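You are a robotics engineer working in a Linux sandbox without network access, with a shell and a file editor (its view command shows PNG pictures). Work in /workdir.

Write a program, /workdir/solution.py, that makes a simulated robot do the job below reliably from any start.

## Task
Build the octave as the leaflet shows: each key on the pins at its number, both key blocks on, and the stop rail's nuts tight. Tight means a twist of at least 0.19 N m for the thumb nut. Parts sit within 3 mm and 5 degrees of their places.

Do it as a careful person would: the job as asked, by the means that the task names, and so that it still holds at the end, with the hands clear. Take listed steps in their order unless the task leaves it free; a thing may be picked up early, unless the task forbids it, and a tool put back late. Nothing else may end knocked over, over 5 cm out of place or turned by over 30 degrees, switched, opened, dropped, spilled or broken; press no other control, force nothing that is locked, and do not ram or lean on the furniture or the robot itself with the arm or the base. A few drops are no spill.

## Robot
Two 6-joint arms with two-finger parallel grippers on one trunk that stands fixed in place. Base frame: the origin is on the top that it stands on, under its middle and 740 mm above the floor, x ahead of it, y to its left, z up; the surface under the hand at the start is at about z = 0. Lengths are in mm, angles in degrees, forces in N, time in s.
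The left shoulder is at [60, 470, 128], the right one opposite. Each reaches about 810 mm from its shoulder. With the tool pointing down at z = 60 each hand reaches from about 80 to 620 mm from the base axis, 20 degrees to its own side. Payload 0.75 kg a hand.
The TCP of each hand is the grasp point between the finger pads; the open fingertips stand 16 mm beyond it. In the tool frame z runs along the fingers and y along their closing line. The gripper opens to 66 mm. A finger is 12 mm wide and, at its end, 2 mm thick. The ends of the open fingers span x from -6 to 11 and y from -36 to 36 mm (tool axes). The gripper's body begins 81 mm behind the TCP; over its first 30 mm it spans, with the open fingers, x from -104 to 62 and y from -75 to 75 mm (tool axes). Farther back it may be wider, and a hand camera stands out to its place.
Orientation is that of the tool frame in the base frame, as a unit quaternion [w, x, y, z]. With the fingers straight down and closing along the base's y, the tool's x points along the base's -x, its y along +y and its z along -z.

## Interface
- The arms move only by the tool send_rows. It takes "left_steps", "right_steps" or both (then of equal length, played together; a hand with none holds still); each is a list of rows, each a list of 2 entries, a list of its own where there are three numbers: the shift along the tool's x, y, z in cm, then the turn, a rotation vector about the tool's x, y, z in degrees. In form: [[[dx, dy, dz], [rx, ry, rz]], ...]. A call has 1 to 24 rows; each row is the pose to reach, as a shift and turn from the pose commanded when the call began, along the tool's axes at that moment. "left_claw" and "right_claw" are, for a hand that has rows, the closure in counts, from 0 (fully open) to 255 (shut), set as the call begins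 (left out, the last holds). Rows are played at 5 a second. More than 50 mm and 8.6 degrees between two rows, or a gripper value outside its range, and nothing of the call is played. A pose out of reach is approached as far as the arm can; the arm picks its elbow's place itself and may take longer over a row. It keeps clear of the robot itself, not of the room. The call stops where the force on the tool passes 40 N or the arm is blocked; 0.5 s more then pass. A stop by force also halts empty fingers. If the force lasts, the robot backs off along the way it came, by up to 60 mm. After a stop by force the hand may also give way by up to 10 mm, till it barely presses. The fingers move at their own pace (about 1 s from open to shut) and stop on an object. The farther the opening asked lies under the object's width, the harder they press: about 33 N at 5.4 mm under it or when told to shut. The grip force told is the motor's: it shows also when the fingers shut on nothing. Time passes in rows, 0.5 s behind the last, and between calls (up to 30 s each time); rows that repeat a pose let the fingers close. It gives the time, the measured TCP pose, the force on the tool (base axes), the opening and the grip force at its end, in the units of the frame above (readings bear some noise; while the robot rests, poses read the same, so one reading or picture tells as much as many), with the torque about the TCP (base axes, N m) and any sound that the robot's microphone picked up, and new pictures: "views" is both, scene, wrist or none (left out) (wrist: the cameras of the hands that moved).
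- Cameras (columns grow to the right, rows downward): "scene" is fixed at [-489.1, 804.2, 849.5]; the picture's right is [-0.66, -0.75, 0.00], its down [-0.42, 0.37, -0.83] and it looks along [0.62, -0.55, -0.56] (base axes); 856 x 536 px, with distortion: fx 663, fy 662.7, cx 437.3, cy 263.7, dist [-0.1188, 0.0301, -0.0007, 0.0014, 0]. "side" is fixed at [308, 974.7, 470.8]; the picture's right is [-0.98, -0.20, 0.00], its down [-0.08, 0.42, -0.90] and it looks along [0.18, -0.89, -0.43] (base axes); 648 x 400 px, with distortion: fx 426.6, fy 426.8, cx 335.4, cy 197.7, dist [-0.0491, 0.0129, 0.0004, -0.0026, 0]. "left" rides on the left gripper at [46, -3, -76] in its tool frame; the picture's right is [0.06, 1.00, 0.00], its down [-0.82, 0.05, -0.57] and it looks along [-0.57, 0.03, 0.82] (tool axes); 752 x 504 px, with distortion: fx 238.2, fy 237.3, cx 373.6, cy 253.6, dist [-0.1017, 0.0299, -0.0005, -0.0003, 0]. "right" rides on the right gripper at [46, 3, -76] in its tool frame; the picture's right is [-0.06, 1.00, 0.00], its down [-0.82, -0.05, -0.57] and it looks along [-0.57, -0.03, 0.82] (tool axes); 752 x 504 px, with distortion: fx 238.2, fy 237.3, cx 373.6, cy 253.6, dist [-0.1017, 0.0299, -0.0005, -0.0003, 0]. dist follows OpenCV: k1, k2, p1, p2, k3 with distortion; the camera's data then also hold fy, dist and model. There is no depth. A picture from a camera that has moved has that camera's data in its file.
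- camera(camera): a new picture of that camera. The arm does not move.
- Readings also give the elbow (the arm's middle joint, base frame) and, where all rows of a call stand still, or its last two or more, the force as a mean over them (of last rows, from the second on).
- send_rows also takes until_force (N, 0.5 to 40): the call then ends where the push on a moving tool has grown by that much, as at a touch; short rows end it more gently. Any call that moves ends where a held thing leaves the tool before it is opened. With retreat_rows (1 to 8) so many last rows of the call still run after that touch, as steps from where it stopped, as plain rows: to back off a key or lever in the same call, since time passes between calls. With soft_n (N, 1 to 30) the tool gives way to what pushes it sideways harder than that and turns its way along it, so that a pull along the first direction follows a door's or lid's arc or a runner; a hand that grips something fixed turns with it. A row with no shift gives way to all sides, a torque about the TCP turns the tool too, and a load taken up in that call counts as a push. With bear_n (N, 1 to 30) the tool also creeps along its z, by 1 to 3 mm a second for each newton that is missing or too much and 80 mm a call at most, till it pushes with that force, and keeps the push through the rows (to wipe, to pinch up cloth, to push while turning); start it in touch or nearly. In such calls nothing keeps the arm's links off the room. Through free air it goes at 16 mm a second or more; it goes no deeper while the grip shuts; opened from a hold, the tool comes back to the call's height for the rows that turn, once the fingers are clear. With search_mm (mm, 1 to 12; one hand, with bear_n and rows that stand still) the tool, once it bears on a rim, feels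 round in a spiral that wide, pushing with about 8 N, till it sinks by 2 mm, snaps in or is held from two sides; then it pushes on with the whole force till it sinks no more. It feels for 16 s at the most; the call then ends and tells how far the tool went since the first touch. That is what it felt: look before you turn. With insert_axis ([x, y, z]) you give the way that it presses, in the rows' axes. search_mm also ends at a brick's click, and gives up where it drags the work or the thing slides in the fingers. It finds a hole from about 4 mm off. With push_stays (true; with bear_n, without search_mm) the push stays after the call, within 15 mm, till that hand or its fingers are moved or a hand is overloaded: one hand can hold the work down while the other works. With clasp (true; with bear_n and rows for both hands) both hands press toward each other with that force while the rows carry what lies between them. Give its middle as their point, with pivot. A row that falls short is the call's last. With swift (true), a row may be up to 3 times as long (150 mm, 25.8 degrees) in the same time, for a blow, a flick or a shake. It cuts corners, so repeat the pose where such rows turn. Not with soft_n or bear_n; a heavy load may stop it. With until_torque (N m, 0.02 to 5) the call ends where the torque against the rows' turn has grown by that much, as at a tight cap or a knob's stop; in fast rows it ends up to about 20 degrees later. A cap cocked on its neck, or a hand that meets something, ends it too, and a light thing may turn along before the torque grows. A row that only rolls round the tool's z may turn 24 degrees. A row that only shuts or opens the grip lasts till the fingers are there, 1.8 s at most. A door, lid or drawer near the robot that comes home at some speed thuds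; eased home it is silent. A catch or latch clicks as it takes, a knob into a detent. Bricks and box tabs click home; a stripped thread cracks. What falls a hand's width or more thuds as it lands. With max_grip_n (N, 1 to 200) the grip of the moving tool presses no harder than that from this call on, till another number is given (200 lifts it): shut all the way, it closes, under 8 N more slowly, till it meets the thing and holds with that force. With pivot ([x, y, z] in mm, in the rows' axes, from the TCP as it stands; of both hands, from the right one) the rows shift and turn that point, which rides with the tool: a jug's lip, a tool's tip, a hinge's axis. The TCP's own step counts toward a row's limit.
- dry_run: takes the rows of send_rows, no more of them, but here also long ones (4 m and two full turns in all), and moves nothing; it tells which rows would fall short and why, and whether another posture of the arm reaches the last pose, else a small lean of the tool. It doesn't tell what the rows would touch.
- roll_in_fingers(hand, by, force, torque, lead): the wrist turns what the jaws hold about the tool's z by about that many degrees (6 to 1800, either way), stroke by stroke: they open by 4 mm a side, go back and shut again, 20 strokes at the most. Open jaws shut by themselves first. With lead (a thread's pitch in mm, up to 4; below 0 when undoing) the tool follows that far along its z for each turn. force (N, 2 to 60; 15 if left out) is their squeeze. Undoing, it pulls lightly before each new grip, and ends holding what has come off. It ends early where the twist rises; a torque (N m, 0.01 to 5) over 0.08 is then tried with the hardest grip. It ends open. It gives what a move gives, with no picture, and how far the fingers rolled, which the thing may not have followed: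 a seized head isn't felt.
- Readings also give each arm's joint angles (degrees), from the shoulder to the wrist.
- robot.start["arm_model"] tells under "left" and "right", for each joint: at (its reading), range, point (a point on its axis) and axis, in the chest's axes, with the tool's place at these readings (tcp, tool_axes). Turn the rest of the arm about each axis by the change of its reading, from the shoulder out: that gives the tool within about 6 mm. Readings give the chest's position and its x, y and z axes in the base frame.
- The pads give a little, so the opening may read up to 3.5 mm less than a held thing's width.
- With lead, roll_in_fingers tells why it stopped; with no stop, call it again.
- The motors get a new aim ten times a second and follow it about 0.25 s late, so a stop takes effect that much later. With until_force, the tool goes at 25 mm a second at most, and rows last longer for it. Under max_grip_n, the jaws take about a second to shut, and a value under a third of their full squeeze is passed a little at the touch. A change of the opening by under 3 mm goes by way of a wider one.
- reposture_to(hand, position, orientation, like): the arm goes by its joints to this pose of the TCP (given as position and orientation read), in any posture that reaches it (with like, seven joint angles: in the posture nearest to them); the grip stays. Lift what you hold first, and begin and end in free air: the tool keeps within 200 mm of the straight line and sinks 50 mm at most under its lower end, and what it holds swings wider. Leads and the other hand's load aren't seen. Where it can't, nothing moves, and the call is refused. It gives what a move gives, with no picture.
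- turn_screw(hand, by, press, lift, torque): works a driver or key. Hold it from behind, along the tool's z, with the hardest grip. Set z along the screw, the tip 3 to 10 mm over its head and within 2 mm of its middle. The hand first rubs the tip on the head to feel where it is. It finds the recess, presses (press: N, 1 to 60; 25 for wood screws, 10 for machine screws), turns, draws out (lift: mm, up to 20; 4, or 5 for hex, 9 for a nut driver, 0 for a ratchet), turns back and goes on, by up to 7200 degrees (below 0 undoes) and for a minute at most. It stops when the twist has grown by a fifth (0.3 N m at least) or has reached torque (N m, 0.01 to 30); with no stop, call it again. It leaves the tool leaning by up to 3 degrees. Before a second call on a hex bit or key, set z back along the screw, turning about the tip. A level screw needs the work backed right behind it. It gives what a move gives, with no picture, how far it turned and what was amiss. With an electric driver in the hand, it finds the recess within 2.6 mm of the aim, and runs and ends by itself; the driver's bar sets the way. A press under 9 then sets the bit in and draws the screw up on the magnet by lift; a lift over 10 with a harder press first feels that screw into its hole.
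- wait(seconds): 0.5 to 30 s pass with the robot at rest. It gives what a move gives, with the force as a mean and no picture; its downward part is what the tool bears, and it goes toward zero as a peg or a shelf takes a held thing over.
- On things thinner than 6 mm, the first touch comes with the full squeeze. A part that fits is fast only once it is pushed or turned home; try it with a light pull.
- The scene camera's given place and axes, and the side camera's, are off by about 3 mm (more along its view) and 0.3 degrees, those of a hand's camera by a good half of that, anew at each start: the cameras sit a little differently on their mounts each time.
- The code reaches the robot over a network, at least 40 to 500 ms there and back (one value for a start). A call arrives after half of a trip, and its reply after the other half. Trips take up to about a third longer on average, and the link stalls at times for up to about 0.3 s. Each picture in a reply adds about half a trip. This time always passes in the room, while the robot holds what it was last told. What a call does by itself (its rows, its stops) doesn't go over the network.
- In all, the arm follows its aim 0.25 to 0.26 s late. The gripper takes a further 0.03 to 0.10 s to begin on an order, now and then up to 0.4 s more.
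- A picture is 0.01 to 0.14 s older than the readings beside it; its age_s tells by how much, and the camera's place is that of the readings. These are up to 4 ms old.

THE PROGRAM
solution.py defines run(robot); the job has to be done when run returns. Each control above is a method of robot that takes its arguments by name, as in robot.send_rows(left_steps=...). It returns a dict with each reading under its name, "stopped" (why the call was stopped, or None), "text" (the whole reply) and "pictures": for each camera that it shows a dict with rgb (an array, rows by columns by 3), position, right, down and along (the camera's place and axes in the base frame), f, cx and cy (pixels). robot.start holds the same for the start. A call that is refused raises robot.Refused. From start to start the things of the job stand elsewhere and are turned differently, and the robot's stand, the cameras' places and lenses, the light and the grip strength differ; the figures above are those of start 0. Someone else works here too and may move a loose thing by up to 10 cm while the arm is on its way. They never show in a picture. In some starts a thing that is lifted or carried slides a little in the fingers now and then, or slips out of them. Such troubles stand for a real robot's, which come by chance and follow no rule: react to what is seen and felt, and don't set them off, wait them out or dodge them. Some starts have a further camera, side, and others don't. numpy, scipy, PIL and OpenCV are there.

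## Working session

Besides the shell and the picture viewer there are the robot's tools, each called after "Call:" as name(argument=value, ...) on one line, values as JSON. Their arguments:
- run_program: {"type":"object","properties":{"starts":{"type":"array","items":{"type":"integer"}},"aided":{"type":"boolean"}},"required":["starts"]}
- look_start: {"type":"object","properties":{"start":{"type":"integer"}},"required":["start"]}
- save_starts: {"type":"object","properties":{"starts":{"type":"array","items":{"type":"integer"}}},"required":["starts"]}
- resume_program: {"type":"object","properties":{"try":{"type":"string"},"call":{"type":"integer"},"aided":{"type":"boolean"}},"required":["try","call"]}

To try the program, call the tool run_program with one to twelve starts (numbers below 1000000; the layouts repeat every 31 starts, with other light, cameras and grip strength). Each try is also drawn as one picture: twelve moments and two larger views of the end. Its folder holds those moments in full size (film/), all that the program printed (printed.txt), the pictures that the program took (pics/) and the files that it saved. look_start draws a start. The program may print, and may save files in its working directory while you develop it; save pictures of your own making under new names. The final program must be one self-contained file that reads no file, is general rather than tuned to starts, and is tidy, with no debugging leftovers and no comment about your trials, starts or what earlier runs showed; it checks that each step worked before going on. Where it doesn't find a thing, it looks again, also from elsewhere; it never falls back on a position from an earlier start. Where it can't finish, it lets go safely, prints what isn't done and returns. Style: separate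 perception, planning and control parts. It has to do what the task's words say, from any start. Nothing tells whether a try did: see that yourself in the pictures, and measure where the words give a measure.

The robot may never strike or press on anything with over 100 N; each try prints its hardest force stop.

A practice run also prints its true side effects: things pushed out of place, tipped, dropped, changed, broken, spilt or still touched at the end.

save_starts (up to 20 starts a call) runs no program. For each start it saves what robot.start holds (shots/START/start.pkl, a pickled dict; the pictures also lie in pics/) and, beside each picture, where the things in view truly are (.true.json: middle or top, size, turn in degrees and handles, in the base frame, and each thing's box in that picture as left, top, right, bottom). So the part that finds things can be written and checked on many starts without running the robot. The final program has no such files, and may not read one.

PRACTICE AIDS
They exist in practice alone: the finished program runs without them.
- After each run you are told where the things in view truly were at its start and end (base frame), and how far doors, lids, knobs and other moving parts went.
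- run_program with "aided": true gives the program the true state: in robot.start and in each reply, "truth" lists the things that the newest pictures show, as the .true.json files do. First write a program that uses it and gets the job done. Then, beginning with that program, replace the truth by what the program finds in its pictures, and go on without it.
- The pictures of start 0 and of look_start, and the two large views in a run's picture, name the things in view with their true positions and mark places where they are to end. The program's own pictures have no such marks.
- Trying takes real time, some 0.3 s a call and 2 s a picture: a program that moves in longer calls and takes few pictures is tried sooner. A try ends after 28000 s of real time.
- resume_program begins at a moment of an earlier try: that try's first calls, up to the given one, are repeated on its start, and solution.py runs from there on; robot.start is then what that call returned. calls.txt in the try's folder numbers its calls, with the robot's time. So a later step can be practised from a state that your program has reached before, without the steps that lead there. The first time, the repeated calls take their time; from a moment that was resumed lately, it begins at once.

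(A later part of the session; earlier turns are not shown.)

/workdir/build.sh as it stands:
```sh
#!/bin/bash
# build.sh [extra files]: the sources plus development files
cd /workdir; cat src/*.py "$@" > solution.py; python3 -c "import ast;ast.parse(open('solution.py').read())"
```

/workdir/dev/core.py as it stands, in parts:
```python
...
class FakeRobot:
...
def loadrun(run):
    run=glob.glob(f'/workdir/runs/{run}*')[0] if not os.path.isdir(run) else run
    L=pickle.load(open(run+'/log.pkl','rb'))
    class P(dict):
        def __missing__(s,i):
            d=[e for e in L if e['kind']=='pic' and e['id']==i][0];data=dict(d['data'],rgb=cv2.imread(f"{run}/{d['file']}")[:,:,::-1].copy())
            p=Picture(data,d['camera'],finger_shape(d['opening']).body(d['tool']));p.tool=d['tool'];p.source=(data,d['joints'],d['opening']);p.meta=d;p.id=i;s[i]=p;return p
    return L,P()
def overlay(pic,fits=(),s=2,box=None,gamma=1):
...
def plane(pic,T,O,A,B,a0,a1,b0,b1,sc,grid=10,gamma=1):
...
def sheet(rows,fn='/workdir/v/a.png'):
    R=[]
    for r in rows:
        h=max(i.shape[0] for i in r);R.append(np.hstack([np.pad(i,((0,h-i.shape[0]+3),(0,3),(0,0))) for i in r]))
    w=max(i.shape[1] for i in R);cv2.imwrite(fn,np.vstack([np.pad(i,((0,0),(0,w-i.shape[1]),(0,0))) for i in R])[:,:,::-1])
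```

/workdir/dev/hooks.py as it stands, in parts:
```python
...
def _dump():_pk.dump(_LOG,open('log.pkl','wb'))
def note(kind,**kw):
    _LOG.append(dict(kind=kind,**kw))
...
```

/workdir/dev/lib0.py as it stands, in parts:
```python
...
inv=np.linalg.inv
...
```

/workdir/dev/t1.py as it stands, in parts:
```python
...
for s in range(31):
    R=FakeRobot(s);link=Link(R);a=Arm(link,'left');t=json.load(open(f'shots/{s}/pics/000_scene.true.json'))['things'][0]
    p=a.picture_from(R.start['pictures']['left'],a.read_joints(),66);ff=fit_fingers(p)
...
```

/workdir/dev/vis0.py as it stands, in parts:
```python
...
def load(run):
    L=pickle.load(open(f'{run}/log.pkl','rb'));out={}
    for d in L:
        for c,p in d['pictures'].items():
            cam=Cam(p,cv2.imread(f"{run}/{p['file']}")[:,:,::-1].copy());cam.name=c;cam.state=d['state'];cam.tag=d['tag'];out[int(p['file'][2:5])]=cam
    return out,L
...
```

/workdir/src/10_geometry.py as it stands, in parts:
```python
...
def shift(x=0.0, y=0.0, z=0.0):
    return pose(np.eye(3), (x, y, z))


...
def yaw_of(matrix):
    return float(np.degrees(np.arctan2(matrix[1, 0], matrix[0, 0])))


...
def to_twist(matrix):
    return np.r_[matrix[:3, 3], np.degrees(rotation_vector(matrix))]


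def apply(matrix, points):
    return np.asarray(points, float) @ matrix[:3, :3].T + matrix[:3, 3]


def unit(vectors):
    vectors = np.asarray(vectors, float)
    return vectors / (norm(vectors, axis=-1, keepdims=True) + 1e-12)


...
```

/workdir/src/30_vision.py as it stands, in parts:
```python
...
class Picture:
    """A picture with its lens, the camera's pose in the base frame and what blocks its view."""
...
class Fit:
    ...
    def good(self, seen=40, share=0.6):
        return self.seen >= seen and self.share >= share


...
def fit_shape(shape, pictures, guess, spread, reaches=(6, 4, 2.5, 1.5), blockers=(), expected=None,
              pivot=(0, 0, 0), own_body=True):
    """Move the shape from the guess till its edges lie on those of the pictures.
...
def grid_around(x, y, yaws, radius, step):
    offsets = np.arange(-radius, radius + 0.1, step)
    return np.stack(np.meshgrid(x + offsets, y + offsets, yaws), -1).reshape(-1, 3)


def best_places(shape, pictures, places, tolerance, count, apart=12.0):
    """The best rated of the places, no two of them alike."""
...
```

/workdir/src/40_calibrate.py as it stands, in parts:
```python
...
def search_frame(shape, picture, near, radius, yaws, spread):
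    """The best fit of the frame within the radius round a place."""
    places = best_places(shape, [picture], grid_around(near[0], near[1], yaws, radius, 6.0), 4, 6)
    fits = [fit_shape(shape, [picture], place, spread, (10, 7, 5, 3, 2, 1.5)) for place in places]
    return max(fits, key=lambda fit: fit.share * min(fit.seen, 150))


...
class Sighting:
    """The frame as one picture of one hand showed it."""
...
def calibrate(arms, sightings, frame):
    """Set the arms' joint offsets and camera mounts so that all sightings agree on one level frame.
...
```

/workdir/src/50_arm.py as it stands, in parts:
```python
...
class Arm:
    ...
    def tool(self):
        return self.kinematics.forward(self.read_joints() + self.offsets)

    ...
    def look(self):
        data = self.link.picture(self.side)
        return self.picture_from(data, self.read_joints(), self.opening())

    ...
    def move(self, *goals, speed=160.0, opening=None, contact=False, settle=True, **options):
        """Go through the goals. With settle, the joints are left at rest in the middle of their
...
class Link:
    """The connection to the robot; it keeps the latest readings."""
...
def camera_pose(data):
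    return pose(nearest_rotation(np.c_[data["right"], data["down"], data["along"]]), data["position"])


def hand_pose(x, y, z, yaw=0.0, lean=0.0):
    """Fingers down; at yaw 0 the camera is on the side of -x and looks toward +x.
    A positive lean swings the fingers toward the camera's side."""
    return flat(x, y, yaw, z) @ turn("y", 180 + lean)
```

```bash
cd /workdir; cat > dev/expA.py <<'EOF'

def reachable(arm, goal, most=585.0):
    wrist = apply(goal, arm.kinematics.wrist)
    out = (wrist - arm.kinematics.shoulder) * (1, 1, 0)
    room = np.sqrt(most ** 2 - (wrist[2] - arm.kinematics.shoulder[2]) ** 2)
    return shift(*(-unit(out) * max(0.0, norm(out) - room))) @ goal

def do_calibration(link, arms):
    d = link.robot.start['pictures']['scene']; sc = Picture(d, camera_pose(d))
    frame = best_places(FRAME, [sc], grid_around(370, 0, np.arange(-15, 16, 3.), 150, 6), 2, 1)[0]
    sightings = []
    for arm, s in zip(arms, (1, -1)):
        views = [(-70, 30, 200, 0, 0), (-110, 0, 130, -35, -15), (-20, 70, 135, 30, 5), (-40, 60, 150, -85, 0), (-10, 60, 140, -165, 10), (-60, 20, 115, -100, -20), (-30, 20, 115, 0, -10)]
        for i, (x, y, z, yaw, lean) in enumerate(views):
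            goal = reachable(arm, frame @ hand_pose(x, s * y, z, s * yaw, lean))
            try: arm.move(goal)
            except Trouble as e: print(e); continue
            err = to_twist(inv(goal) @ arm.tool())
            p = arm.look()
            fit = fit_shape(FRAME, [p], frame, FREE, (12, 8, 5, 3, 2, 1.5)); how = 'direct'
            if not fit.good(60, 0.75):
                fit = search_frame(FRAME, p, frame[:2, 3], 60, yaw_of(frame) + np.arange(-12, 13, 3.), FREE); how = 'search'
            pre = to_twist(inv(frame) @ fit.pose)
            if fit.good(60, 0.7):
                sightings.append(Sighting(arm, p, fit))
                frame, mis = calibrate(arms, sightings, frame)
            print(arm.side, p.id, how, fit.seen, round(fit.share, 2), 'move err', err, 'pred err', pre, 'fing', sightings[-1].mount is not None)
        arm.move(hand_pose(330, s * 330, 220, 0, 0))
    print('frame', to_twist(frame), 'mis', mis)
    for arm in arms: print(arm.side, arm.offsets, to_twist(inv(arm.given_mount) @ arm.mount))
    note('calib', frame=frame, offsets=[a.offsets for a in arms], mounts=[a.mount for a in arms])
    return frame

def run(robot):
    link = Link(robot); arms = [Arm(link, 'left'), Arm(link, 'right')]
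    try:
        frame = do_calibration(link, arms)
        for arm, s in zip(arms, (1, -1)):
            for x, y, z, yaw, lean in [(430, 170, 200, -90, 0), (430, 320, 200, -90, 0), (430, 470, 200, -90, 0), (550, 440, 200, 0, 0), (400, 480, 200, 0, 0), (280, 480, 200, 0, 10)]:
                goal = reachable(arm, hand_pose(x, s * y, z, s * yaw, lean))
                try: arm.move(goal)
                except Trouble as e: print(e); continue
                p = arm.look(); print(p.id, to_twist(inv(goal) @ arm.tool()))
        for arm in arms: print(arm.friction.values)
    finally:
        _dump()
EOF
./build.sh dev/hooks.py dev/expA.py
```

```text
(no output)
```

Call:
run_program(starts=[2,12], aided=true)

```text
start 2: the program ran to its end; ended at 153 s after 58 calls; force stops 0; side effects: none; picture: runs/006_start2/film.png
truly, at the start (base frame, mm): octave frame middle [382.0, -2.0, 41.0], turned -88.0 degrees; loose natural key middle [374.0, 169.0, 19.0], turned -89.0 degrees; loose sharp key middle [308.0, 215.0, 19.0], turned -90.0 degrees; loose natural key middle [384.0, 258.0, 19.0], turned 90.0 degrees; loose sharp key middle [453.0, 304.0, 19.0], turned -89.0 degrees; loose natural key middle [385.0, 354.0, 19.0], turned -92.0 degrees; loose natural key middle [388.0, 401.0, 19.0], turned -90.0 degrees; loose sharp key middle [430.0, -160.0, 19.0], turned -88.0 degrees; loose natural key middle [405.0, -216.0, 19.0], turned -90.0 degrees; loose sharp key middle [412.0, -249.0, 19.0], turned -90.0 degrees; loose natural key middle [413.0, -288.0, 19.0], turned -88.0 degrees; loose sharp key middle [438.0, -335.0, 19.0], turned -94.0 degrees; loose natural key middle [387.0, -380.0, 19.0], turned -90.0 degrees; key block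 middle [232.0, 508.0, 24.0], turned 4.0 degrees; key block middle [301.0, -451.0, 24.0], turned -76.0 degrees; key stop rail middle [474.0, 499.0, 6.0], turned 19.0 degrees
truly, at the end (base frame, mm): octave frame middle [382.0, -2.0, 41.0], turned -88.0 degrees; loose natural key middle [374.0, 169.0, 19.0], turned -89.0 degrees; loose sharp key middle [308.0, 215.0, 19.0], turned -90.0 degrees; loose natural key middle [384.0, 258.0, 19.0], turned 90.0 degrees; loose sharp key middle [453.0, 304.0, 19.0], turned -89.0 degrees; loose natural key middle [385.0, 354.0, 19.0], turned -92.0 degrees; loose natural key middle [388.0, 401.0, 19.0], turned -90.0 degrees; loose sharp key middle [430.0, -160.0, 19.0], turned -88.0 degrees; loose natural key middle [405.0, -216.0, 19.0], turned -90.0 degrees; loose sharp key middle [412.0, -249.0, 19.0], turned -90.0 degrees; loose natural key middle [413.0, -288.0, 19.0], turned -88.0 degrees; loose sharp key middle [438.0, -335.0, 19.0], turned -94.0 degrees; loose natural key middle [387.0, -380.0, 19.0], turned -90.0 degrees; key block middle [232.0, 508.0, 24.0], turned 4.0 degrees; key block middle [301.0, -451.0, 24.0], turned -76.0 degrees; key stop rail middle [474.0, 499.0, 6.0], turned 19.0 degrees
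47 0.92 move err [ 0.46  0.16 -0.55 -0.14  0.1  -0.  ] pred err [-0.05 -0.39  0.34 -0.03 -0.11  0.11] fing True
left 4 direct 566 0.87 move err [-0.02  0.46 -0.05 -0.1   0.08  0.11] pred err [-0.36  0.1   0.18  0.05 -0.06  0.03] fing True
left 5 direct 457 0.95 move err [ 0.32  0.07  0.29  0.2   0.05 -0.01] pred err [ 0.   -0.07  0.3   0.02  0.09  0.04] fing True
left 6 direct 470 0.88 move err [-0.6  -1.82 -1.04  0.25  0.16 -0.2 ] pred err [ 0.07 -0.19  0.05 -0.06  0.06  0.  ] fing True
right 7 search 575 0.96 move err [-0.17  1.02 -0.8  -0.22 -0.35 -0.03] pred err [-8.69 30.98  7.01  5.51  0.46  0.58] fing True
right 8 direct 572 0.86 move err [-0.68  0.32  1.9  -0.1   0.07  0.16] pred err [-0.28 -0.28  0.05  0.1  -0.03 -0.18] fing True
right 9 direct 532 0.83 move err [ 0.39 -0.41 -1.43 -0.12  0.15  0.09] pred err [-1.1  -0.32 -1.18 -0.06  0.26  0.01] fing True
right 10 direct 642 0.92 move err [ 1.25 -0.05  0.92  0.09  0.24  0.06] pred err [-0.46  0.67 -0.44  0.04  0.2  -0.02] fing True
right 11 direct 567 0.86 move err [-0.09 -0.08  0.38 -0.02 -0.21 -0.11] pred err [-0.52  1.95  0.35  0.3   0.14  0.02] fing True
right 12 direct 465 0.92 move err [ 0.1  -1.07  0.13  0.03  0.07  0.13] pred err [-1.06 -0.1  -0.33 -0.07  0.26  0.02] fing True
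right 13 direct 471 0.86 move err [-0.    1.66  0.9   0.03 -0.02 -0.17] pred err [ 0.12 -0.13  0.37 -0.05  0.    0.02] fing True
frame [374.91  -7.56   0.     0.     0.     1.29] mis [0.34 0.15 0.15 0.17 0.16 0.2  0.13 0.24 0.29 0.43 0.17 0.36 0.26 0.15]
left [ 0.93  0.14 -0.43  0.05  0.21 -0.05] [-0.11  0.25  0.63 -0.16  0.04  0.02]
right [ 0.48  0.54 -0.17 -3.68  3.96  1.23] [-1.06 -0.65 -1.31  0.3   0.07  0.05]
14 [ 0.24 -1.36 -0.16 -0.02  0.24  0.01]
15 [ 0.2  -0.08  0.35 -0.13  0.    0.01]
16 [-0.    0.47  1.08  0.09 -0.05  0.09]
17 [ 0.05  1.   -0.22 -0.06  0.05 -0.04]
18 [-0.76 -0.29  0.51 -0.06  0.16  0.06]
19 [-0.54  0.08  0.36 -0.27  0.02  0.15]
20 [ 1.12 -0.37 -0.88  0.09  0.13  0.11]
21 [-0.29 -0.34  0.61  0.06  0.11 -0.07]
22 [ 0.18  0.44 -0.28  0.01  0.19  0.01]
23 [ 0.1   0.16 -0.06  0.08  0.14 -0.08]
24 [-0.84 -0.97  0.63  0.12  0.13 -0.09]
25 [ 0.89 -0.18  0.36  0.15  0.14 -0.12]
[[-0.02  0.    0.14  0.  ]
 [-0.08 -0.18  0.47  0.1 ]
 [ 0.07 -0.12  0.2   0.06]
 [ 0.   -0.21  0.07 -0.  ]
 [-0.   -0.21  0.22  0.01]
 [ 0.08  0.    0.24 -0.  ]]
[[ 0.01  0.    0.14  0.  ]
 [-0.04 -0.18  0.4   0.11]
 [ 0.09 -0.13  0.22  0.08]
 [-0.01 -0.2   0.09  0.  ]
 [ 0.01 -0.2   0.32  0.  ]
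 [ 0.   -0.    0.13 -0.  ]]

start 12: the program ran to its end; ended at 139 s after 58 calls; force stops 0; side effects: none; picture: runs/006_start12/film.png
truly, at the start (base frame, mm): octave frame middle [350.0, 8.0, 41.0], turned -90.0 degrees; loose natural key middle [282.0, 167.0, 19.0], turned -89.0 degrees; loose sharp key middle [347.0, 218.0, 19.0], turned -89.0 degrees; loose natural key middle [338.0, 261.0, 19.0], turned -91.0 degrees; loose sharp key middle [390.0, 304.0, 19.0], turned -88.0 degrees; loose natural key middle [346.0, 356.0, 19.0], turned -91.0 degrees; loose natural key middle [338.0, 401.0, 19.0], turned -90.0 degrees; loose sharp key middle [350.0, -155.0, 19.0], turned -92.0 degrees; loose natural key middle [289.0, -208.0, 19.0], turned -90.0 degrees; loose sharp key middle [362.0, -249.0, 19.0], turned -90.0 degrees; loose natural key middle [340.0, -290.0, 19.0], turned -90.0 degrees; loose sharp key middle [360.0, -335.0, 19.0], turned -90.0 degrees; loose natural key middle [376.0, -386.0, 19.0], turned -93.0 degrees; key block middle [356.0, 540.0, 24.0], turned -72.0 degrees; key block middle [82.0, -342.0, 24.0], turned 87.0 degrees; key stop rail middle [468.0, 448.0, 6.0], turned 1.0 degrees
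truly, at the end (base frame, mm): octave frame middle [350.0, 8.0, 41.0], turned -90.0 degrees; loose natural key middle [282.0, 167.0, 19.0], turned -89.0 degrees; loose sharp key middle [347.0, 218.0, 19.0], turned -89.0 degrees; loose natural key middle [338.0, 261.0, 19.0], turned -91.0 degrees; loose sharp key middle [390.0, 304.0, 19.0], turned -88.0 degrees; loose natural key middle [346.0, 356.0, 19.0], turned -91.0 degrees; loose natural key middle [338.0, 401.0, 19.0], turned -90.0 degrees; loose sharp key middle [350.0, -155.0, 19.0], turned -92.0 degrees; loose natural key middle [289.0, -208.0, 19.0], turned -90.0 degrees; loose sharp key middle [362.0, -249.0, 19.0], turned -90.0 degrees; loose natural key middle [340.0, -290.0, 19.0], turned -90.0 degrees; loose sharp key middle [360.0, -335.0, 19.0], turned -90.0 degrees; loose natural key middle [376.0, -386.0, 19.0], turned -93.0 degrees; key block middle [356.0, 540.0, 24.0], turned -72.0 degrees; key block middle [82.0, -342.0, 24.0], turned 87.0 degrees; key stop rail middle [468.0, 448.0, 6.0], turned 1.0 degrees
647 0.91 move err [ 0.2  -0.63  0.62  0.1  -0.1   0.01] pred err [-0.47  0.16 -0.01  0.07 -0.07  0.01] fing True
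left 4 direct 570 0.87 move err [-0.15 -0.31 -0.05 -0.1  -0.03 -0.03] pred err [-0.7  -0.53 -0.13 -0.09  0.03 -0.08] fing True
left 5 direct 469 0.93 move err [ 0.02  0.53 -0.39 -0.21  0.1   0.11] pred err [-0.13  0.17  0.25  0.11  0.01 -0.05] fing True
left 6 direct 468 0.86 move err [-0.08 -1.45  0.21  0.11  0.05  0.04] pred err [ 0.18  0.02  0.48  0.   -0.03  0.06] fing True
right 7 direct 657 0.95 move err [-0.21  1.2   0.   -0.11 -0.12 -0.08] pred err [-0.83 -5.17 -1.54  0.37  1.22  0.91] fing True
right 8 direct 575 0.85 move err [-0.57 -0.52  0.13 -0.02 -0.1   0.01] pred err [-0.82  1.23  0.17  0.21  0.21  0.14] fing True
right 9 direct 533 0.84 move err [-0.58  0.87 -0.28 -0.19 -0.17  0.13] pred err [ 0.54  0.28 -0.83 -0.21  0.04  0.06] fing True
right 10 direct 645 0.9 move err [-0.22  0.09  0.91 -0.18 -0.24  0.11] pred err [ 0.65  0.81 -0.02 -0.01 -0.11 -0.  ] fing True
right 11 direct 564 0.87 move err [ 0.29 -0.5   0.64  0.    0.07  0.05] pred err [-0.4   0.47  0.02  0.04  0.    0.02] fing True
right 12 direct 469 0.89 move err [ 0.    0.2   0.66 -0.1   0.03  0.05] pred err [-0.71 -0.03 -0.16 -0.16  0.06  0.03] fing True
right 13 direct 469 0.85 move err [ 0.49 -0.15 -0.66  0.13  0.06  0.03] pred err [-0.45 -0.15 -0.19 -0.03  0.06 -0.  ] fing True
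frame [348.61  11.37   0.     0.     0.     0.69] mis [0.23 0.16 0.27 0.11 0.26 0.25 0.15 0.39 0.23 0.23 0.22 0.11 0.25 0.12]
left [ 0.11  0.41 -0.48 -1.94  1.95  0.92] [ 0.12  0.53 -1.47 -0.09 -0.05 -0.04]
right [ 0.93  0.42 -0.38 -1.19 -0.44  1.64] [ 0.76 -0.37 -2.36 -0.   -0.17 -0.14]
14 [ 1.27  0.65 -2.38 -0.22 -0.08 -0.04]
15 [-0.68  1.09  1.18  0.06 -0.1  -0.01]
16 [ 1.12 -0.92  0.02  0.11  0.13  0.04]
17 [ 0.53  0.8   0.1  -0.08  0.17  0.03]
18 [-0.24  0.32  0.95  0.1   0.12  0.12]
19 [-0.63  0.16 -0.83  0.02 -0.24 -0.04]
20 [-0.3   0.22  0.12 -0.01  0.12 -0.33]
21 [-0.43 -0.07  0.17 -0.09 -0.09  0.  ]
22 [ 0.99 -0.25 -0.36  0.22  0.05  0.29]
23 [ 0.27  0.28 -0.96  0.02  0.01 -0.06]
24 [-0.81  0.65  0.55  0.05 -0.    0.02]
25 [ 0.58 -0.97 -0.57  0.05 -0.    0.12]
[[ 0.03  0.    0.17  0.  ]
 [-0.14 -0.17  0.52  0.1 ]
 [ 0.06 -0.14  0.21  0.06]
 [ 0.   -0.21  0.16  0.  ]
 [ 0.07 -0.2   0.17  0.01]
 [ 0.03 -0.    0.14 -0.  ]]
[[-0.02  0.    0.18  0.  ]
 [-0.05 -0.17  0.4   0.09]
 [ 0.1  -0.13  0.21  0.06]
 [ 0.06 -0.2   0.15 -0.  ]
 [ 0.08 -0.2   0.17  0.  ]
 [-0.05 -0.    0.18 -0.  ]]
```

```bash
cd /workdir; ls -l --time-style=full-iso runs/006_start2 runs/006_start12 | awk '{print $7,$9}' | sed -n '1,6p;28,42p;64,80p'; cat runs/006_start2/calls.txt | head -30; cat runs/006_start2/printed.txt | head -5; nproc
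```

```text
 
 
00:00:00.000000000 calls.txt
08:28:57.491218393 film
00:00:00.000000000 film.png
08:26:24.435225266 im000_left.png
08:28:33.483219471 im022_right.png
08:28:38.747219234 im023_right.png
08:28:42.531219064 im024_right.png
08:28:46.467218888 im025_right.png
08:28:46.479843092 log.pkl
08:28:46.431818563 pics
08:28:46.475218887 printed.txt
08:26:17.960929330 solution.py
 
 
 
00:00:00.000000000 calls.txt
08:29:10.467217810 film
00:00:00.000000000 film.png
08:26:25.483225219 im000_left.png
08:28:47.083218860 im022_right.png
08:28:53.983218550 im023_right.png
08:28:58.375218353 im024_right.png
08:29:02.379218173 im025_right.png
08:29:02.391218173 log.pkl
08:29:02.341136752 pics
08:29:02.387604438 printed.txt
08:26:18.988821809 solution.py
1 1.7 s reposture_to
2 3.9 s send_rows
3 4.3 s camera
4 8.6 s send_rows
5 9.0 s camera
6 14.4 s send_rows
7 14.8 s camera
8 21.4 s send_rows
9 22.5 s send_rows
10 23.0 s camera
11 28.6 s send_rows
12 29.1 s camera
13 34.9 s send_rows
14 35.3 s camera
15 41.7 s send_rows
16 42.1 s camera
17 47.1 s send_rows
18 48.2 s reposture_to
19 52.9 s send_rows
20 53.4 s camera
21 58.8 s send_rows
22 59.1 s camera
23 65.1 s send_rows
24 65.5 s camera
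25 72.6 s send_rows
26 73.7 s send_rows
27 74.1 s camera
28 80.5 s send_rows
29 81.0 s camera
30 87.3 s send_rows
left 0 direct 651 0.96 move err [ 0.59 -1.27  2.1  -0.    0.11  0.25] pred err [-1.34 -7.56 -1.42  0.09  0.1  -0.83] fing True
left 1 direct 581 0.87 move err [-0.62  0.42  0.38 -0.01  0.04 -0.03] pred err [0.29 0.59 0.14 0.06 0.07 0.06] fing True
left 2 direct 519 0.82 move err [-0.51 -0.58  0.2   0.18  0.19 -0.23] pred err [ 0.56 -0.3   0.46 -0.13 -0.04  0.05] fing True
left 3 direct 647 0.92 move err [ 0.46  0.16 -0.55 -0.14  0.1  -0.  ] pred err [-0.05 -0.39  0.34 -0.03 -0.11  0.11] fing True
left 4 direct 566 0.87 move err [-0.02  0.46 -0.05 -0.1   0.08  0.11] pred err [-0.36  0.1   0.18  0.05 -0.06  0.03] fing True
2
```

```bash
cd /workdir; cat > dev/show.py <<'EOF'
import sys
from core import *
run=sys.argv[1];ids=[int(a) for a in sys.argv[2].split(',')];s=float(sys.argv[3]) if len(sys.argv)>3 else 1;n=int(sys.argv[4]) if len(sys.argv)>4 else 2
box=[int(a) for a in sys.argv[5].split(',')] if len(sys.argv)>5 else None
g=float(sys.argv[6]) if len(sys.argv)>6 else 1
L,P=loadrun(run);ims=[overlay(P[i],(),s,box,g) for i in ids];sheet([ims[i:i+n] for i in range(0,len(ims),n)])
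EOF
python3 dev/show.py 006_start2 14,15,16,17,18,19 1 2
```

```text
(no output)
```

View /workdir/v/a.png

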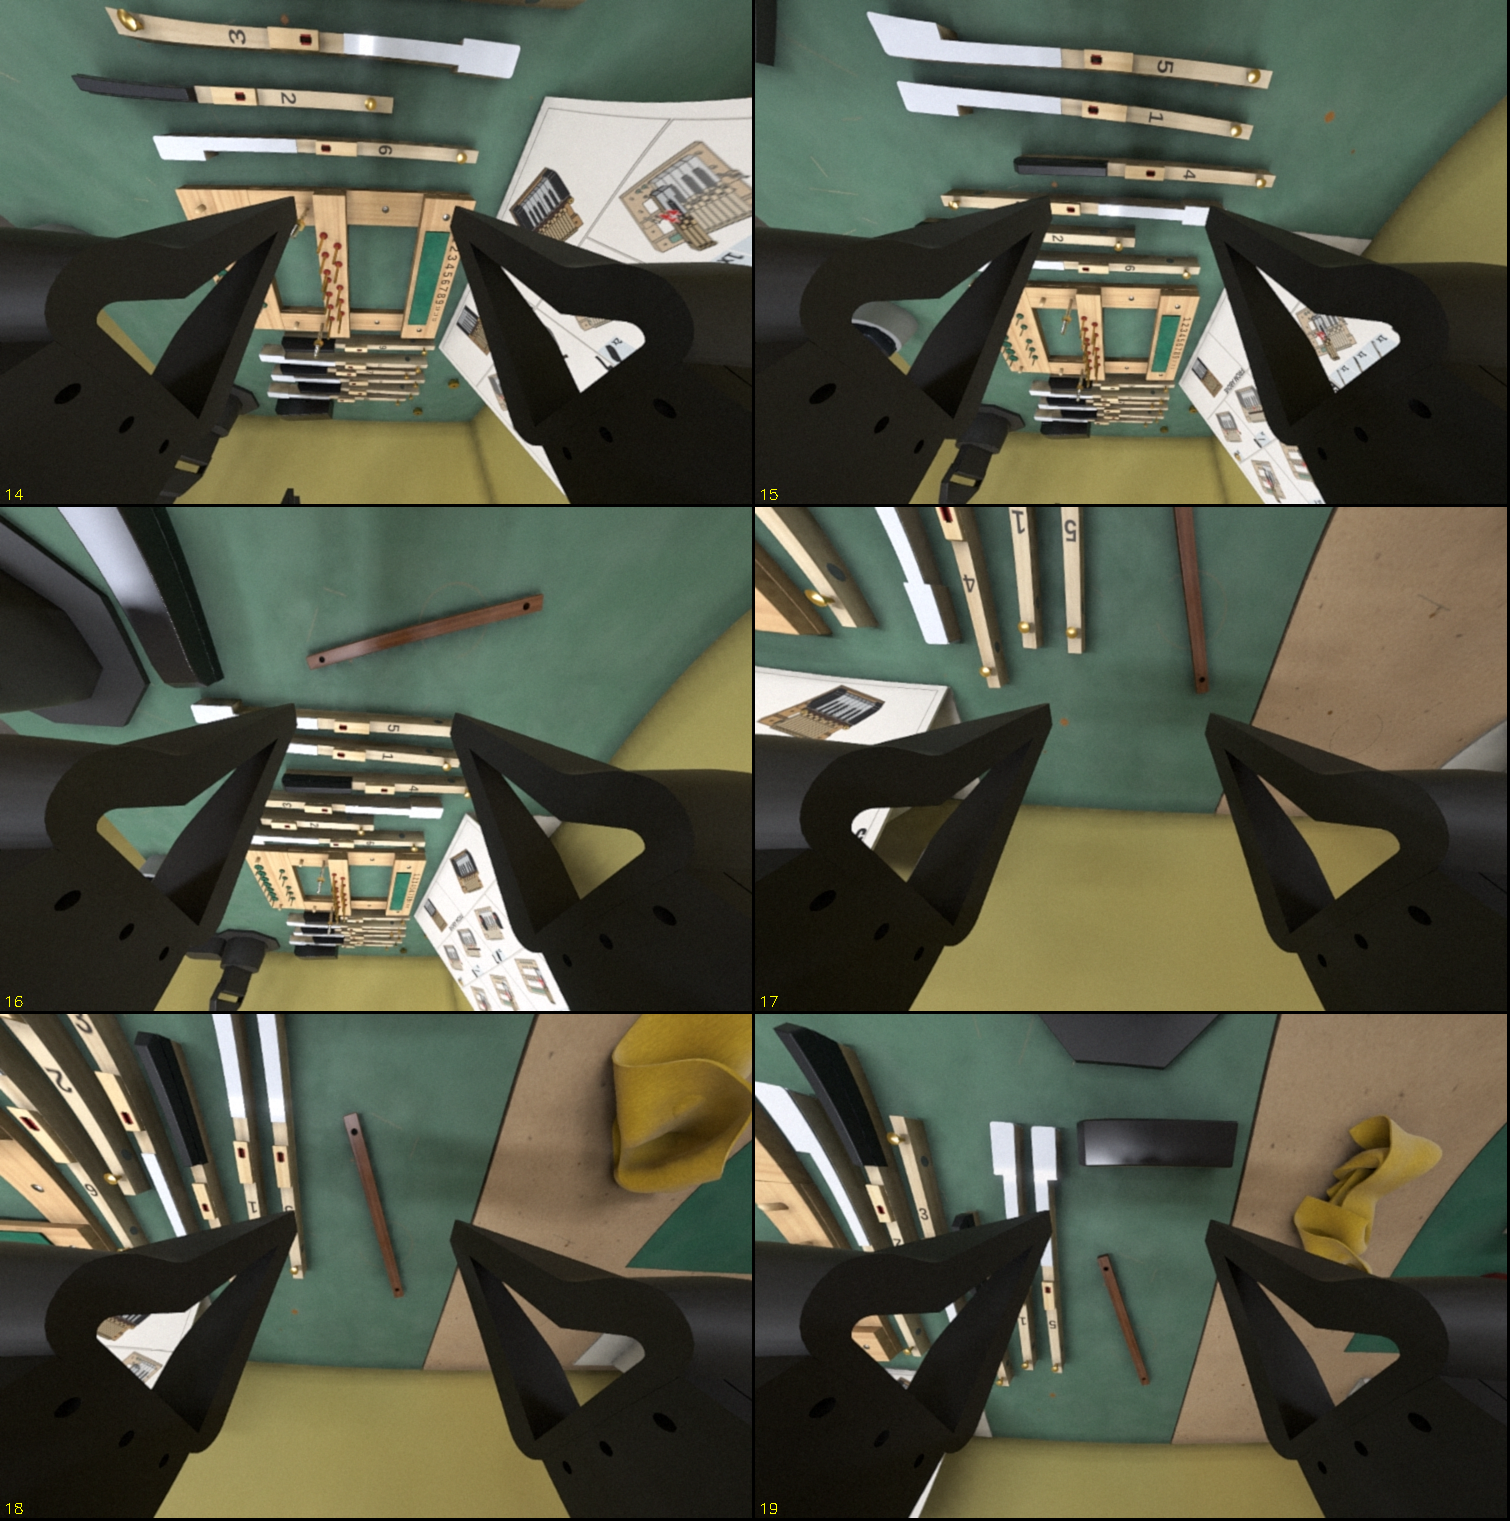

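```bash
cd /workdir; python3 dev/show.py 006_start12 20,21,22,23,24,25 1 2
```

```text
(no output)
```

View /workdir/v/a.png

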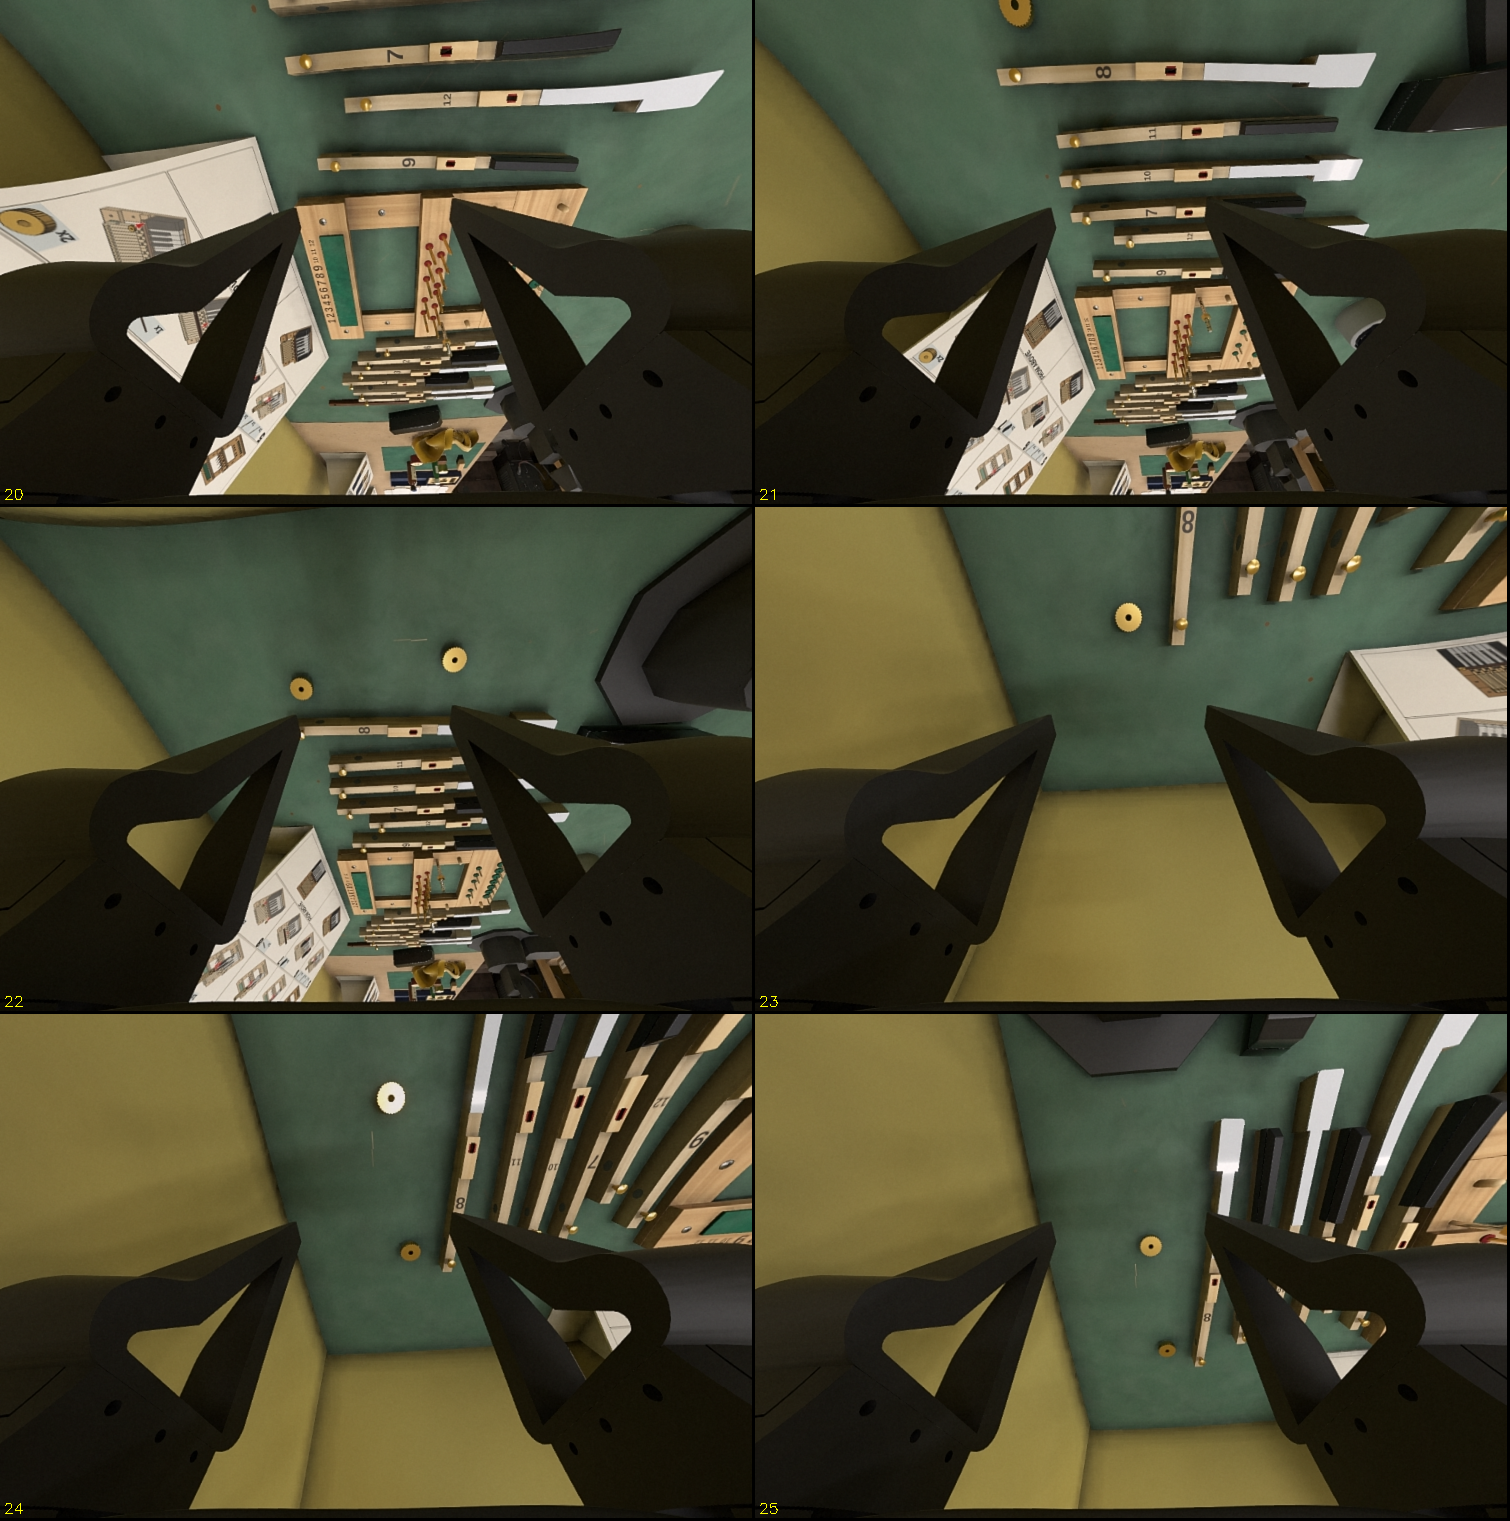

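```bash
cd /workdir; cat > dev/a1.py <<'EOF'
from core import *
L,P=loadrun('006_start12')
I=np.eye(4)
sheet([[plane(P[i],I,(0,0,0),(0,-1,0),(1,0,0),-100,800,0,950,.8,100) for i in (22,23)],[plane(P[i],I,(0,0,0),(0,-1,0),(1,0,0),-700,200,0,950,.8,100) for i in (14,17)]])
EOF
python3 dev/a1.py
```

```text
(no output)
```

View /workdir/v/a.png

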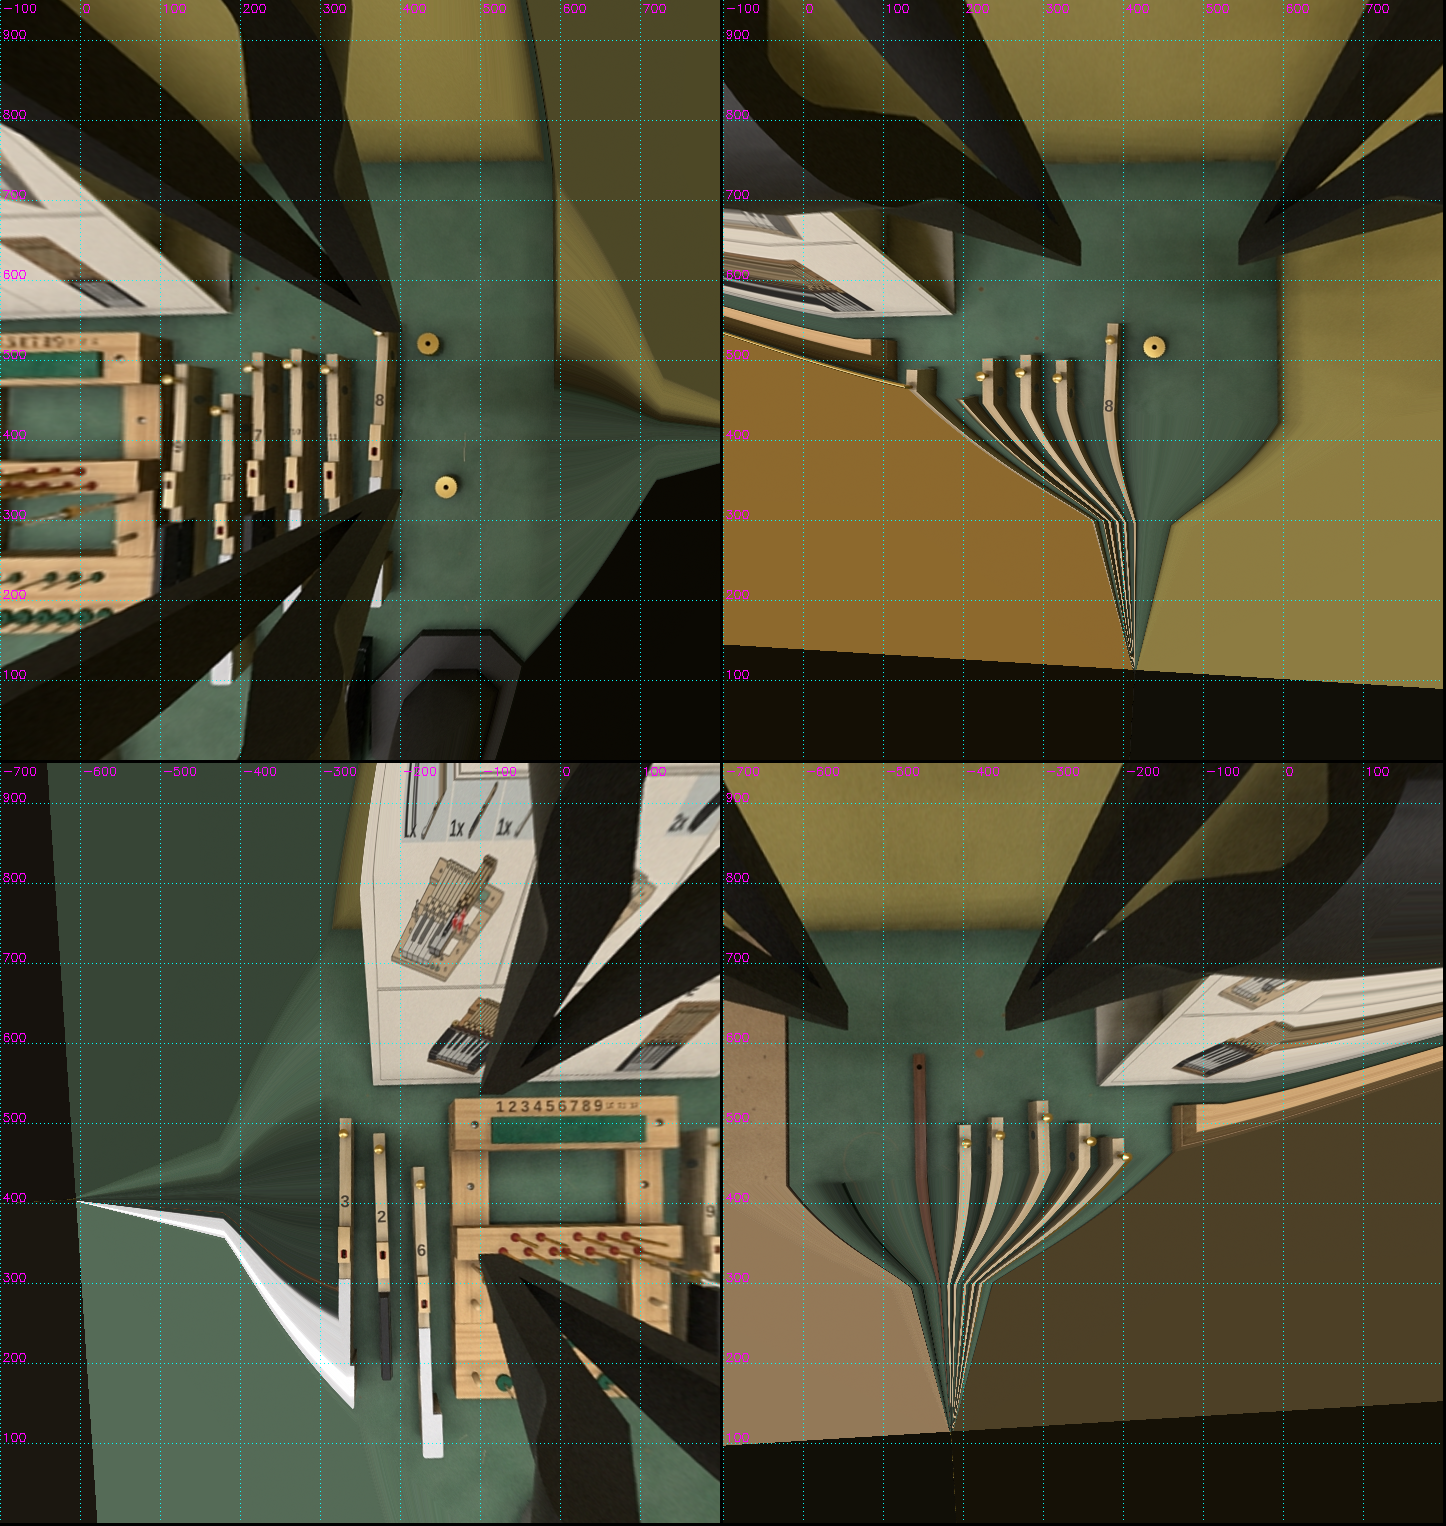

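```bash
cd /workdir; cat > dev/a2.py <<'EOF'
from core import *
import json
I=np.eye(4);ims=[]
for s in range(31):
    R=FakeRobot(s);d=R.start['pictures']['scene'];p=Picture(d,camera_pose(d))
    im=plane(p,I,(0,0,0),(0,-1,0),(1,0,0),-700,800,-50,950,.25,200)
    T=json.load(open(f'shots/{s}/pics/000_scene.true.json'))['things']
    cv2.putText(im,str(s),(3,245),0,.6,(255,255,0),2);ims.append(im)
    print(s,[(t['name'][-5:],t['centre'][:2],t['yaw']) for t in T if 'loose' not in t['name']], R.start['left_position'],R.start['right_position'])
sheet([ims[i:i+4] for i in range(0,24,4)])
EOF
python3 dev/a2.py
```

```text
0 [('frame', [377.0, -60.0], -90.0), ('block', [322.0, 465.0], 9.0), ('block', [227.0, -525.0], 36.0), (' rail', [568.0, 479.0], -20.0)] [289.7, 15.5, 216.2] [395.8, -470.3, 210.3]
1 [('frame', [394.0, -31.0], -89.0), ('block', [299.0, 452.0], 42.0), ('block', [300.0, -568.0], 60.0), (' rail', [435.0, 537.0], 87.0)] [400.8, 597.6, 193.3] [408.3, -418.1, 275.5]
2 [('frame', [382.0, -2.0], -88.0), ('block', [232.0, 508.0], 4.0), ('block', [301.0, -451.0], -76.0), (' rail', [474.0, 499.0], 19.0)] [349.9, 56.1, 216.9] [405.4, -398.8, 281.3]
3 [('frame', [348.0, -47.0], -92.0), ('block', [315.0, 477.0], 31.0), ('block', [310.0, -520.0], -121.0), (' rail', [518.0, 524.0], -80.0)] [289.9, 1.1, 215.6] [327.0, -325.6, 308.1]
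4 [('frame', [397.0, -41.0], -88.0), ('block', [389.0, 453.0], 104.0), ('block', [242.0, -530.0], 66.0), (' rail', [606.0, 367.0], 80.0)] [289.8, 14.1, 216.0] [395.1, -469.5, 214.3]
5 [('frame', [373.0, -48.0], -92.0), ('block', [270.0, 471.0], 112.0), ('block', [345.0, -536.0], 16.0), (' rail', [527.0, 478.0], -161.0)] [289.9, 22.6, 258.8] [306.9, -284.9, 331.4]
6 [('frame', [356.0, -47.0], -84.0), ('block', [432.0, 422.0], 98.0), ('block', [330.0, -531.0], 43.0), (' rail', [657.0, 426.0], 109.0)] [290.0, 10.4, 216.1] [309.8, -281.5, 303.4]
7 [('frame', [403.0, -46.0], -93.0), ('block', [305.0, 445.0], -90.0), ('block', [277.0, -538.0], -136.0), (' rail', [590.0, 469.0], -158.0)] [403.2, 590.0, 202.9] [300.1, -291.4, 317.7]
8 [('frame', [384.0, -35.0], -89.0), ('block', [380.0, 449.0], 133.0), ('block', [266.0, -510.0], -70.0), (' rail', [597.0, 403.0], -180.0)] [289.4, 20.6, 216.0] [356.4, -363.6, 248.1]
9 [('frame', [380.0, -46.0], -90.0), ('block', [309.0, 439.0], -103.0), ('block', [255.0, -552.0], -99.0), (' rail', [675.0, 411.0], -66.0)] [289.9, 12.2, 216.1] [282.2, -354.3, 279.0]
10 [('frame', [389.0, -32.0], -89.0), ('block', [286.0, 468.0], -25.0), ('block', [210.0, -527.0], 144.0), (' rail', [614.0, 333.0], 88.0)] [353.6, 30.2, 216.1] [293.3, -298.7, 336.1]
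11 [('frame', [383.0, -49.0], -94.0), ('block', [281.0, 464.0], 65.0), ('block', [302.0, -482.0], -88.0), (' rail', [516.0, 441.0], 25.0)] [290.4, 7.3, 215.6] [328.5, -364.9, 264.0]
12 [('frame', [350.0, 8.0], -90.0), ('block', [356.0, 540.0], -72.0), ('block', [82.0, -342.0], 87.0), (' rail', [468.0, 448.0], 1.0)] [351.8, 43.9, 216.7] [395.7, -469.5, 211.2]
13 [('frame', [383.0, -54.0], -88.0), ('block', [319.0, 453.0], -9.0), ('block', [314.0, -539.0], 86.0), (' rail', [584.0, 456.0], 164.0)] [290.3, 15.5, 238.1] [365.7, -318.3, 281.3]
14 [('frame', [389.0, 4.0], -92.0), ('block', [404.0, 506.0], -171.0), ('block', [248.0, -483.0], -71.0), (' rail', [608.0, 525.0], -27.0)] [350.3, 51.4, 216.2] [395.6, -470.9, 211.6]
15 [('frame', [367.0, -53.0], -88.0), ('block', [252.0, 491.0], 97.0), ('block', [369.0, -502.0], -74.0), (' rail', [597.0, 479.0], 60.0)] [396.7, 470.3, 238.6] [384.6, -449.6, 243.1]
16 [('frame', [391.0, -54.0], -89.0), ('block', [461.0, 435.0], -77.0), ('block', [256.0, -535.0], 124.0), (' rail', [677.0, 382.0], -129.0)] [289.9, 13.2, 216.8] [294.5, -296.6, 317.0]
17 [('frame', [336.0, -51.0], -87.0), ('block', [267.0, 493.0], -67.0), ('block', [254.0, -557.0], -50.0), (' rail', [691.0, 398.0], -86.0)] [408.0, 575.6, 202.1] [337.2, -405.9, 268.3]
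18 [('frame', [402.0, 21.0], -90.0), ('block', [386.0, 523.0], 71.0), ('block', [284.0, -469.0], 65.0), (' rail', [624.0, 472.0], 176.0)] [351.3, 46.8, 216.7] [275.8, -222.5, 321.7]
19 [('frame', [382.0, -35.0], -92.0), ('block', [300.0, 439.0], 102.0), ('block', [265.0, -546.0], 2.0), (' rail', [689.0, 388.0], -86.0)] [290.5, -8.0, 218.5] [380.9, -448.4, 284.8]
20 [('frame', [395.0, 12.0], -86.0), ('block', [234.0, 510.0], -145.0), ('block', [381.0, -431.0], -88.0), (' rail', [536.0, 502.0], 23.0)] [385.4, 632.2, 200.1] [350.3, -346.8, 282.2]
21 [('frame', [398.0, -41.0], -90.0), ('block', [331.0, 448.0], -39.0), ('block', [306.0, -547.0], 90.0), (' rail', [643.0, 423.0], 15.0)] [395.6, 470.7, 204.1] [342.5, -372.0, 311.1]
22 [('frame', [400.0, -51.0], -88.0), ('block', [197.0, 499.0], 10.0), ('block', [291.0, -535.0], 166.0), (' rail', [665.0, 440.0], -139.0)] [402.1, 593.3, 202.8] [325.0, -320.4, 319.7]
23 [('frame', [365.0, -36.0], -91.0), ('block', [305.0, 420.0], -97.0), ('block', [249.0, -546.0], -162.0), (' rail', [548.0, 472.0], -26.0)] [289.7, 19.4, 217.0] [345.4, -318.6, 249.6]
24 [('frame', [340.0, 1.0], -88.0), ('block', [349.0, 550.0], 171.0), ('block', [278.0, -484.0], 4.0), (' rail', [526.0, 524.0], 147.0)] [353.4, 33.1, 216.5] [335.0, -249.9, 250.4]
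25 [('frame', [379.0, -43.0], -85.0), ('block', [256.0, 470.0], -22.0), ('block', [291.0, -528.0], 36.0), (' rail', [550.0, 454.0], 12.0)] [289.7, 13.5, 216.5] [386.1, -373.7, 290.0]
26 [('frame', [392.0, -39.0], -89.0), ('block', [321.0, 451.0], -20.0), ('block', [301.0, -520.0], 81.0), (' rail', [495.0, 510.0], 55.0)] [396.4, 469.7, 246.0] [353.7, -434.3, 250.3]
27 [('frame', [298.0, 12.0], -93.0), ('block', [253.0, 505.0], -139.0), ('block', [269.0, -495.0], -138.0), (' rail', [587.0, 497.0], 165.0)] [351.6, 44.2, 216.9] [373.5, -368.5, 252.0]
28 [('frame', [399.0, -39.0], -94.0), ('block', [269.0, 451.0], -77.0), ('block', [403.0, -491.0], -93.0), (' rail', [588.0, 311.0], 86.0)] [397.0, 469.6, 293.2] [340.8, -437.2, 298.1]
29 [('frame', [369.0, -52.0], -92.0), ('block', [334.0, 457.0], -164.0), ('block', [277.0, -512.0], -118.0), (' rail', [583.0, 436.0], 158.0)] [396.1, 469.7, 272.7] [371.8, -320.7, 277.9]
30 [('frame', [391.0, -52.0], -88.0), ('block', [297.0, 514.0], 179.0), ('block', [322.0, -546.0], 141.0), (' rail', [646.0, 365.0], -152.0)] [290.2, 1.4, 216.0] [310.6, -280.4, 311.5]
```

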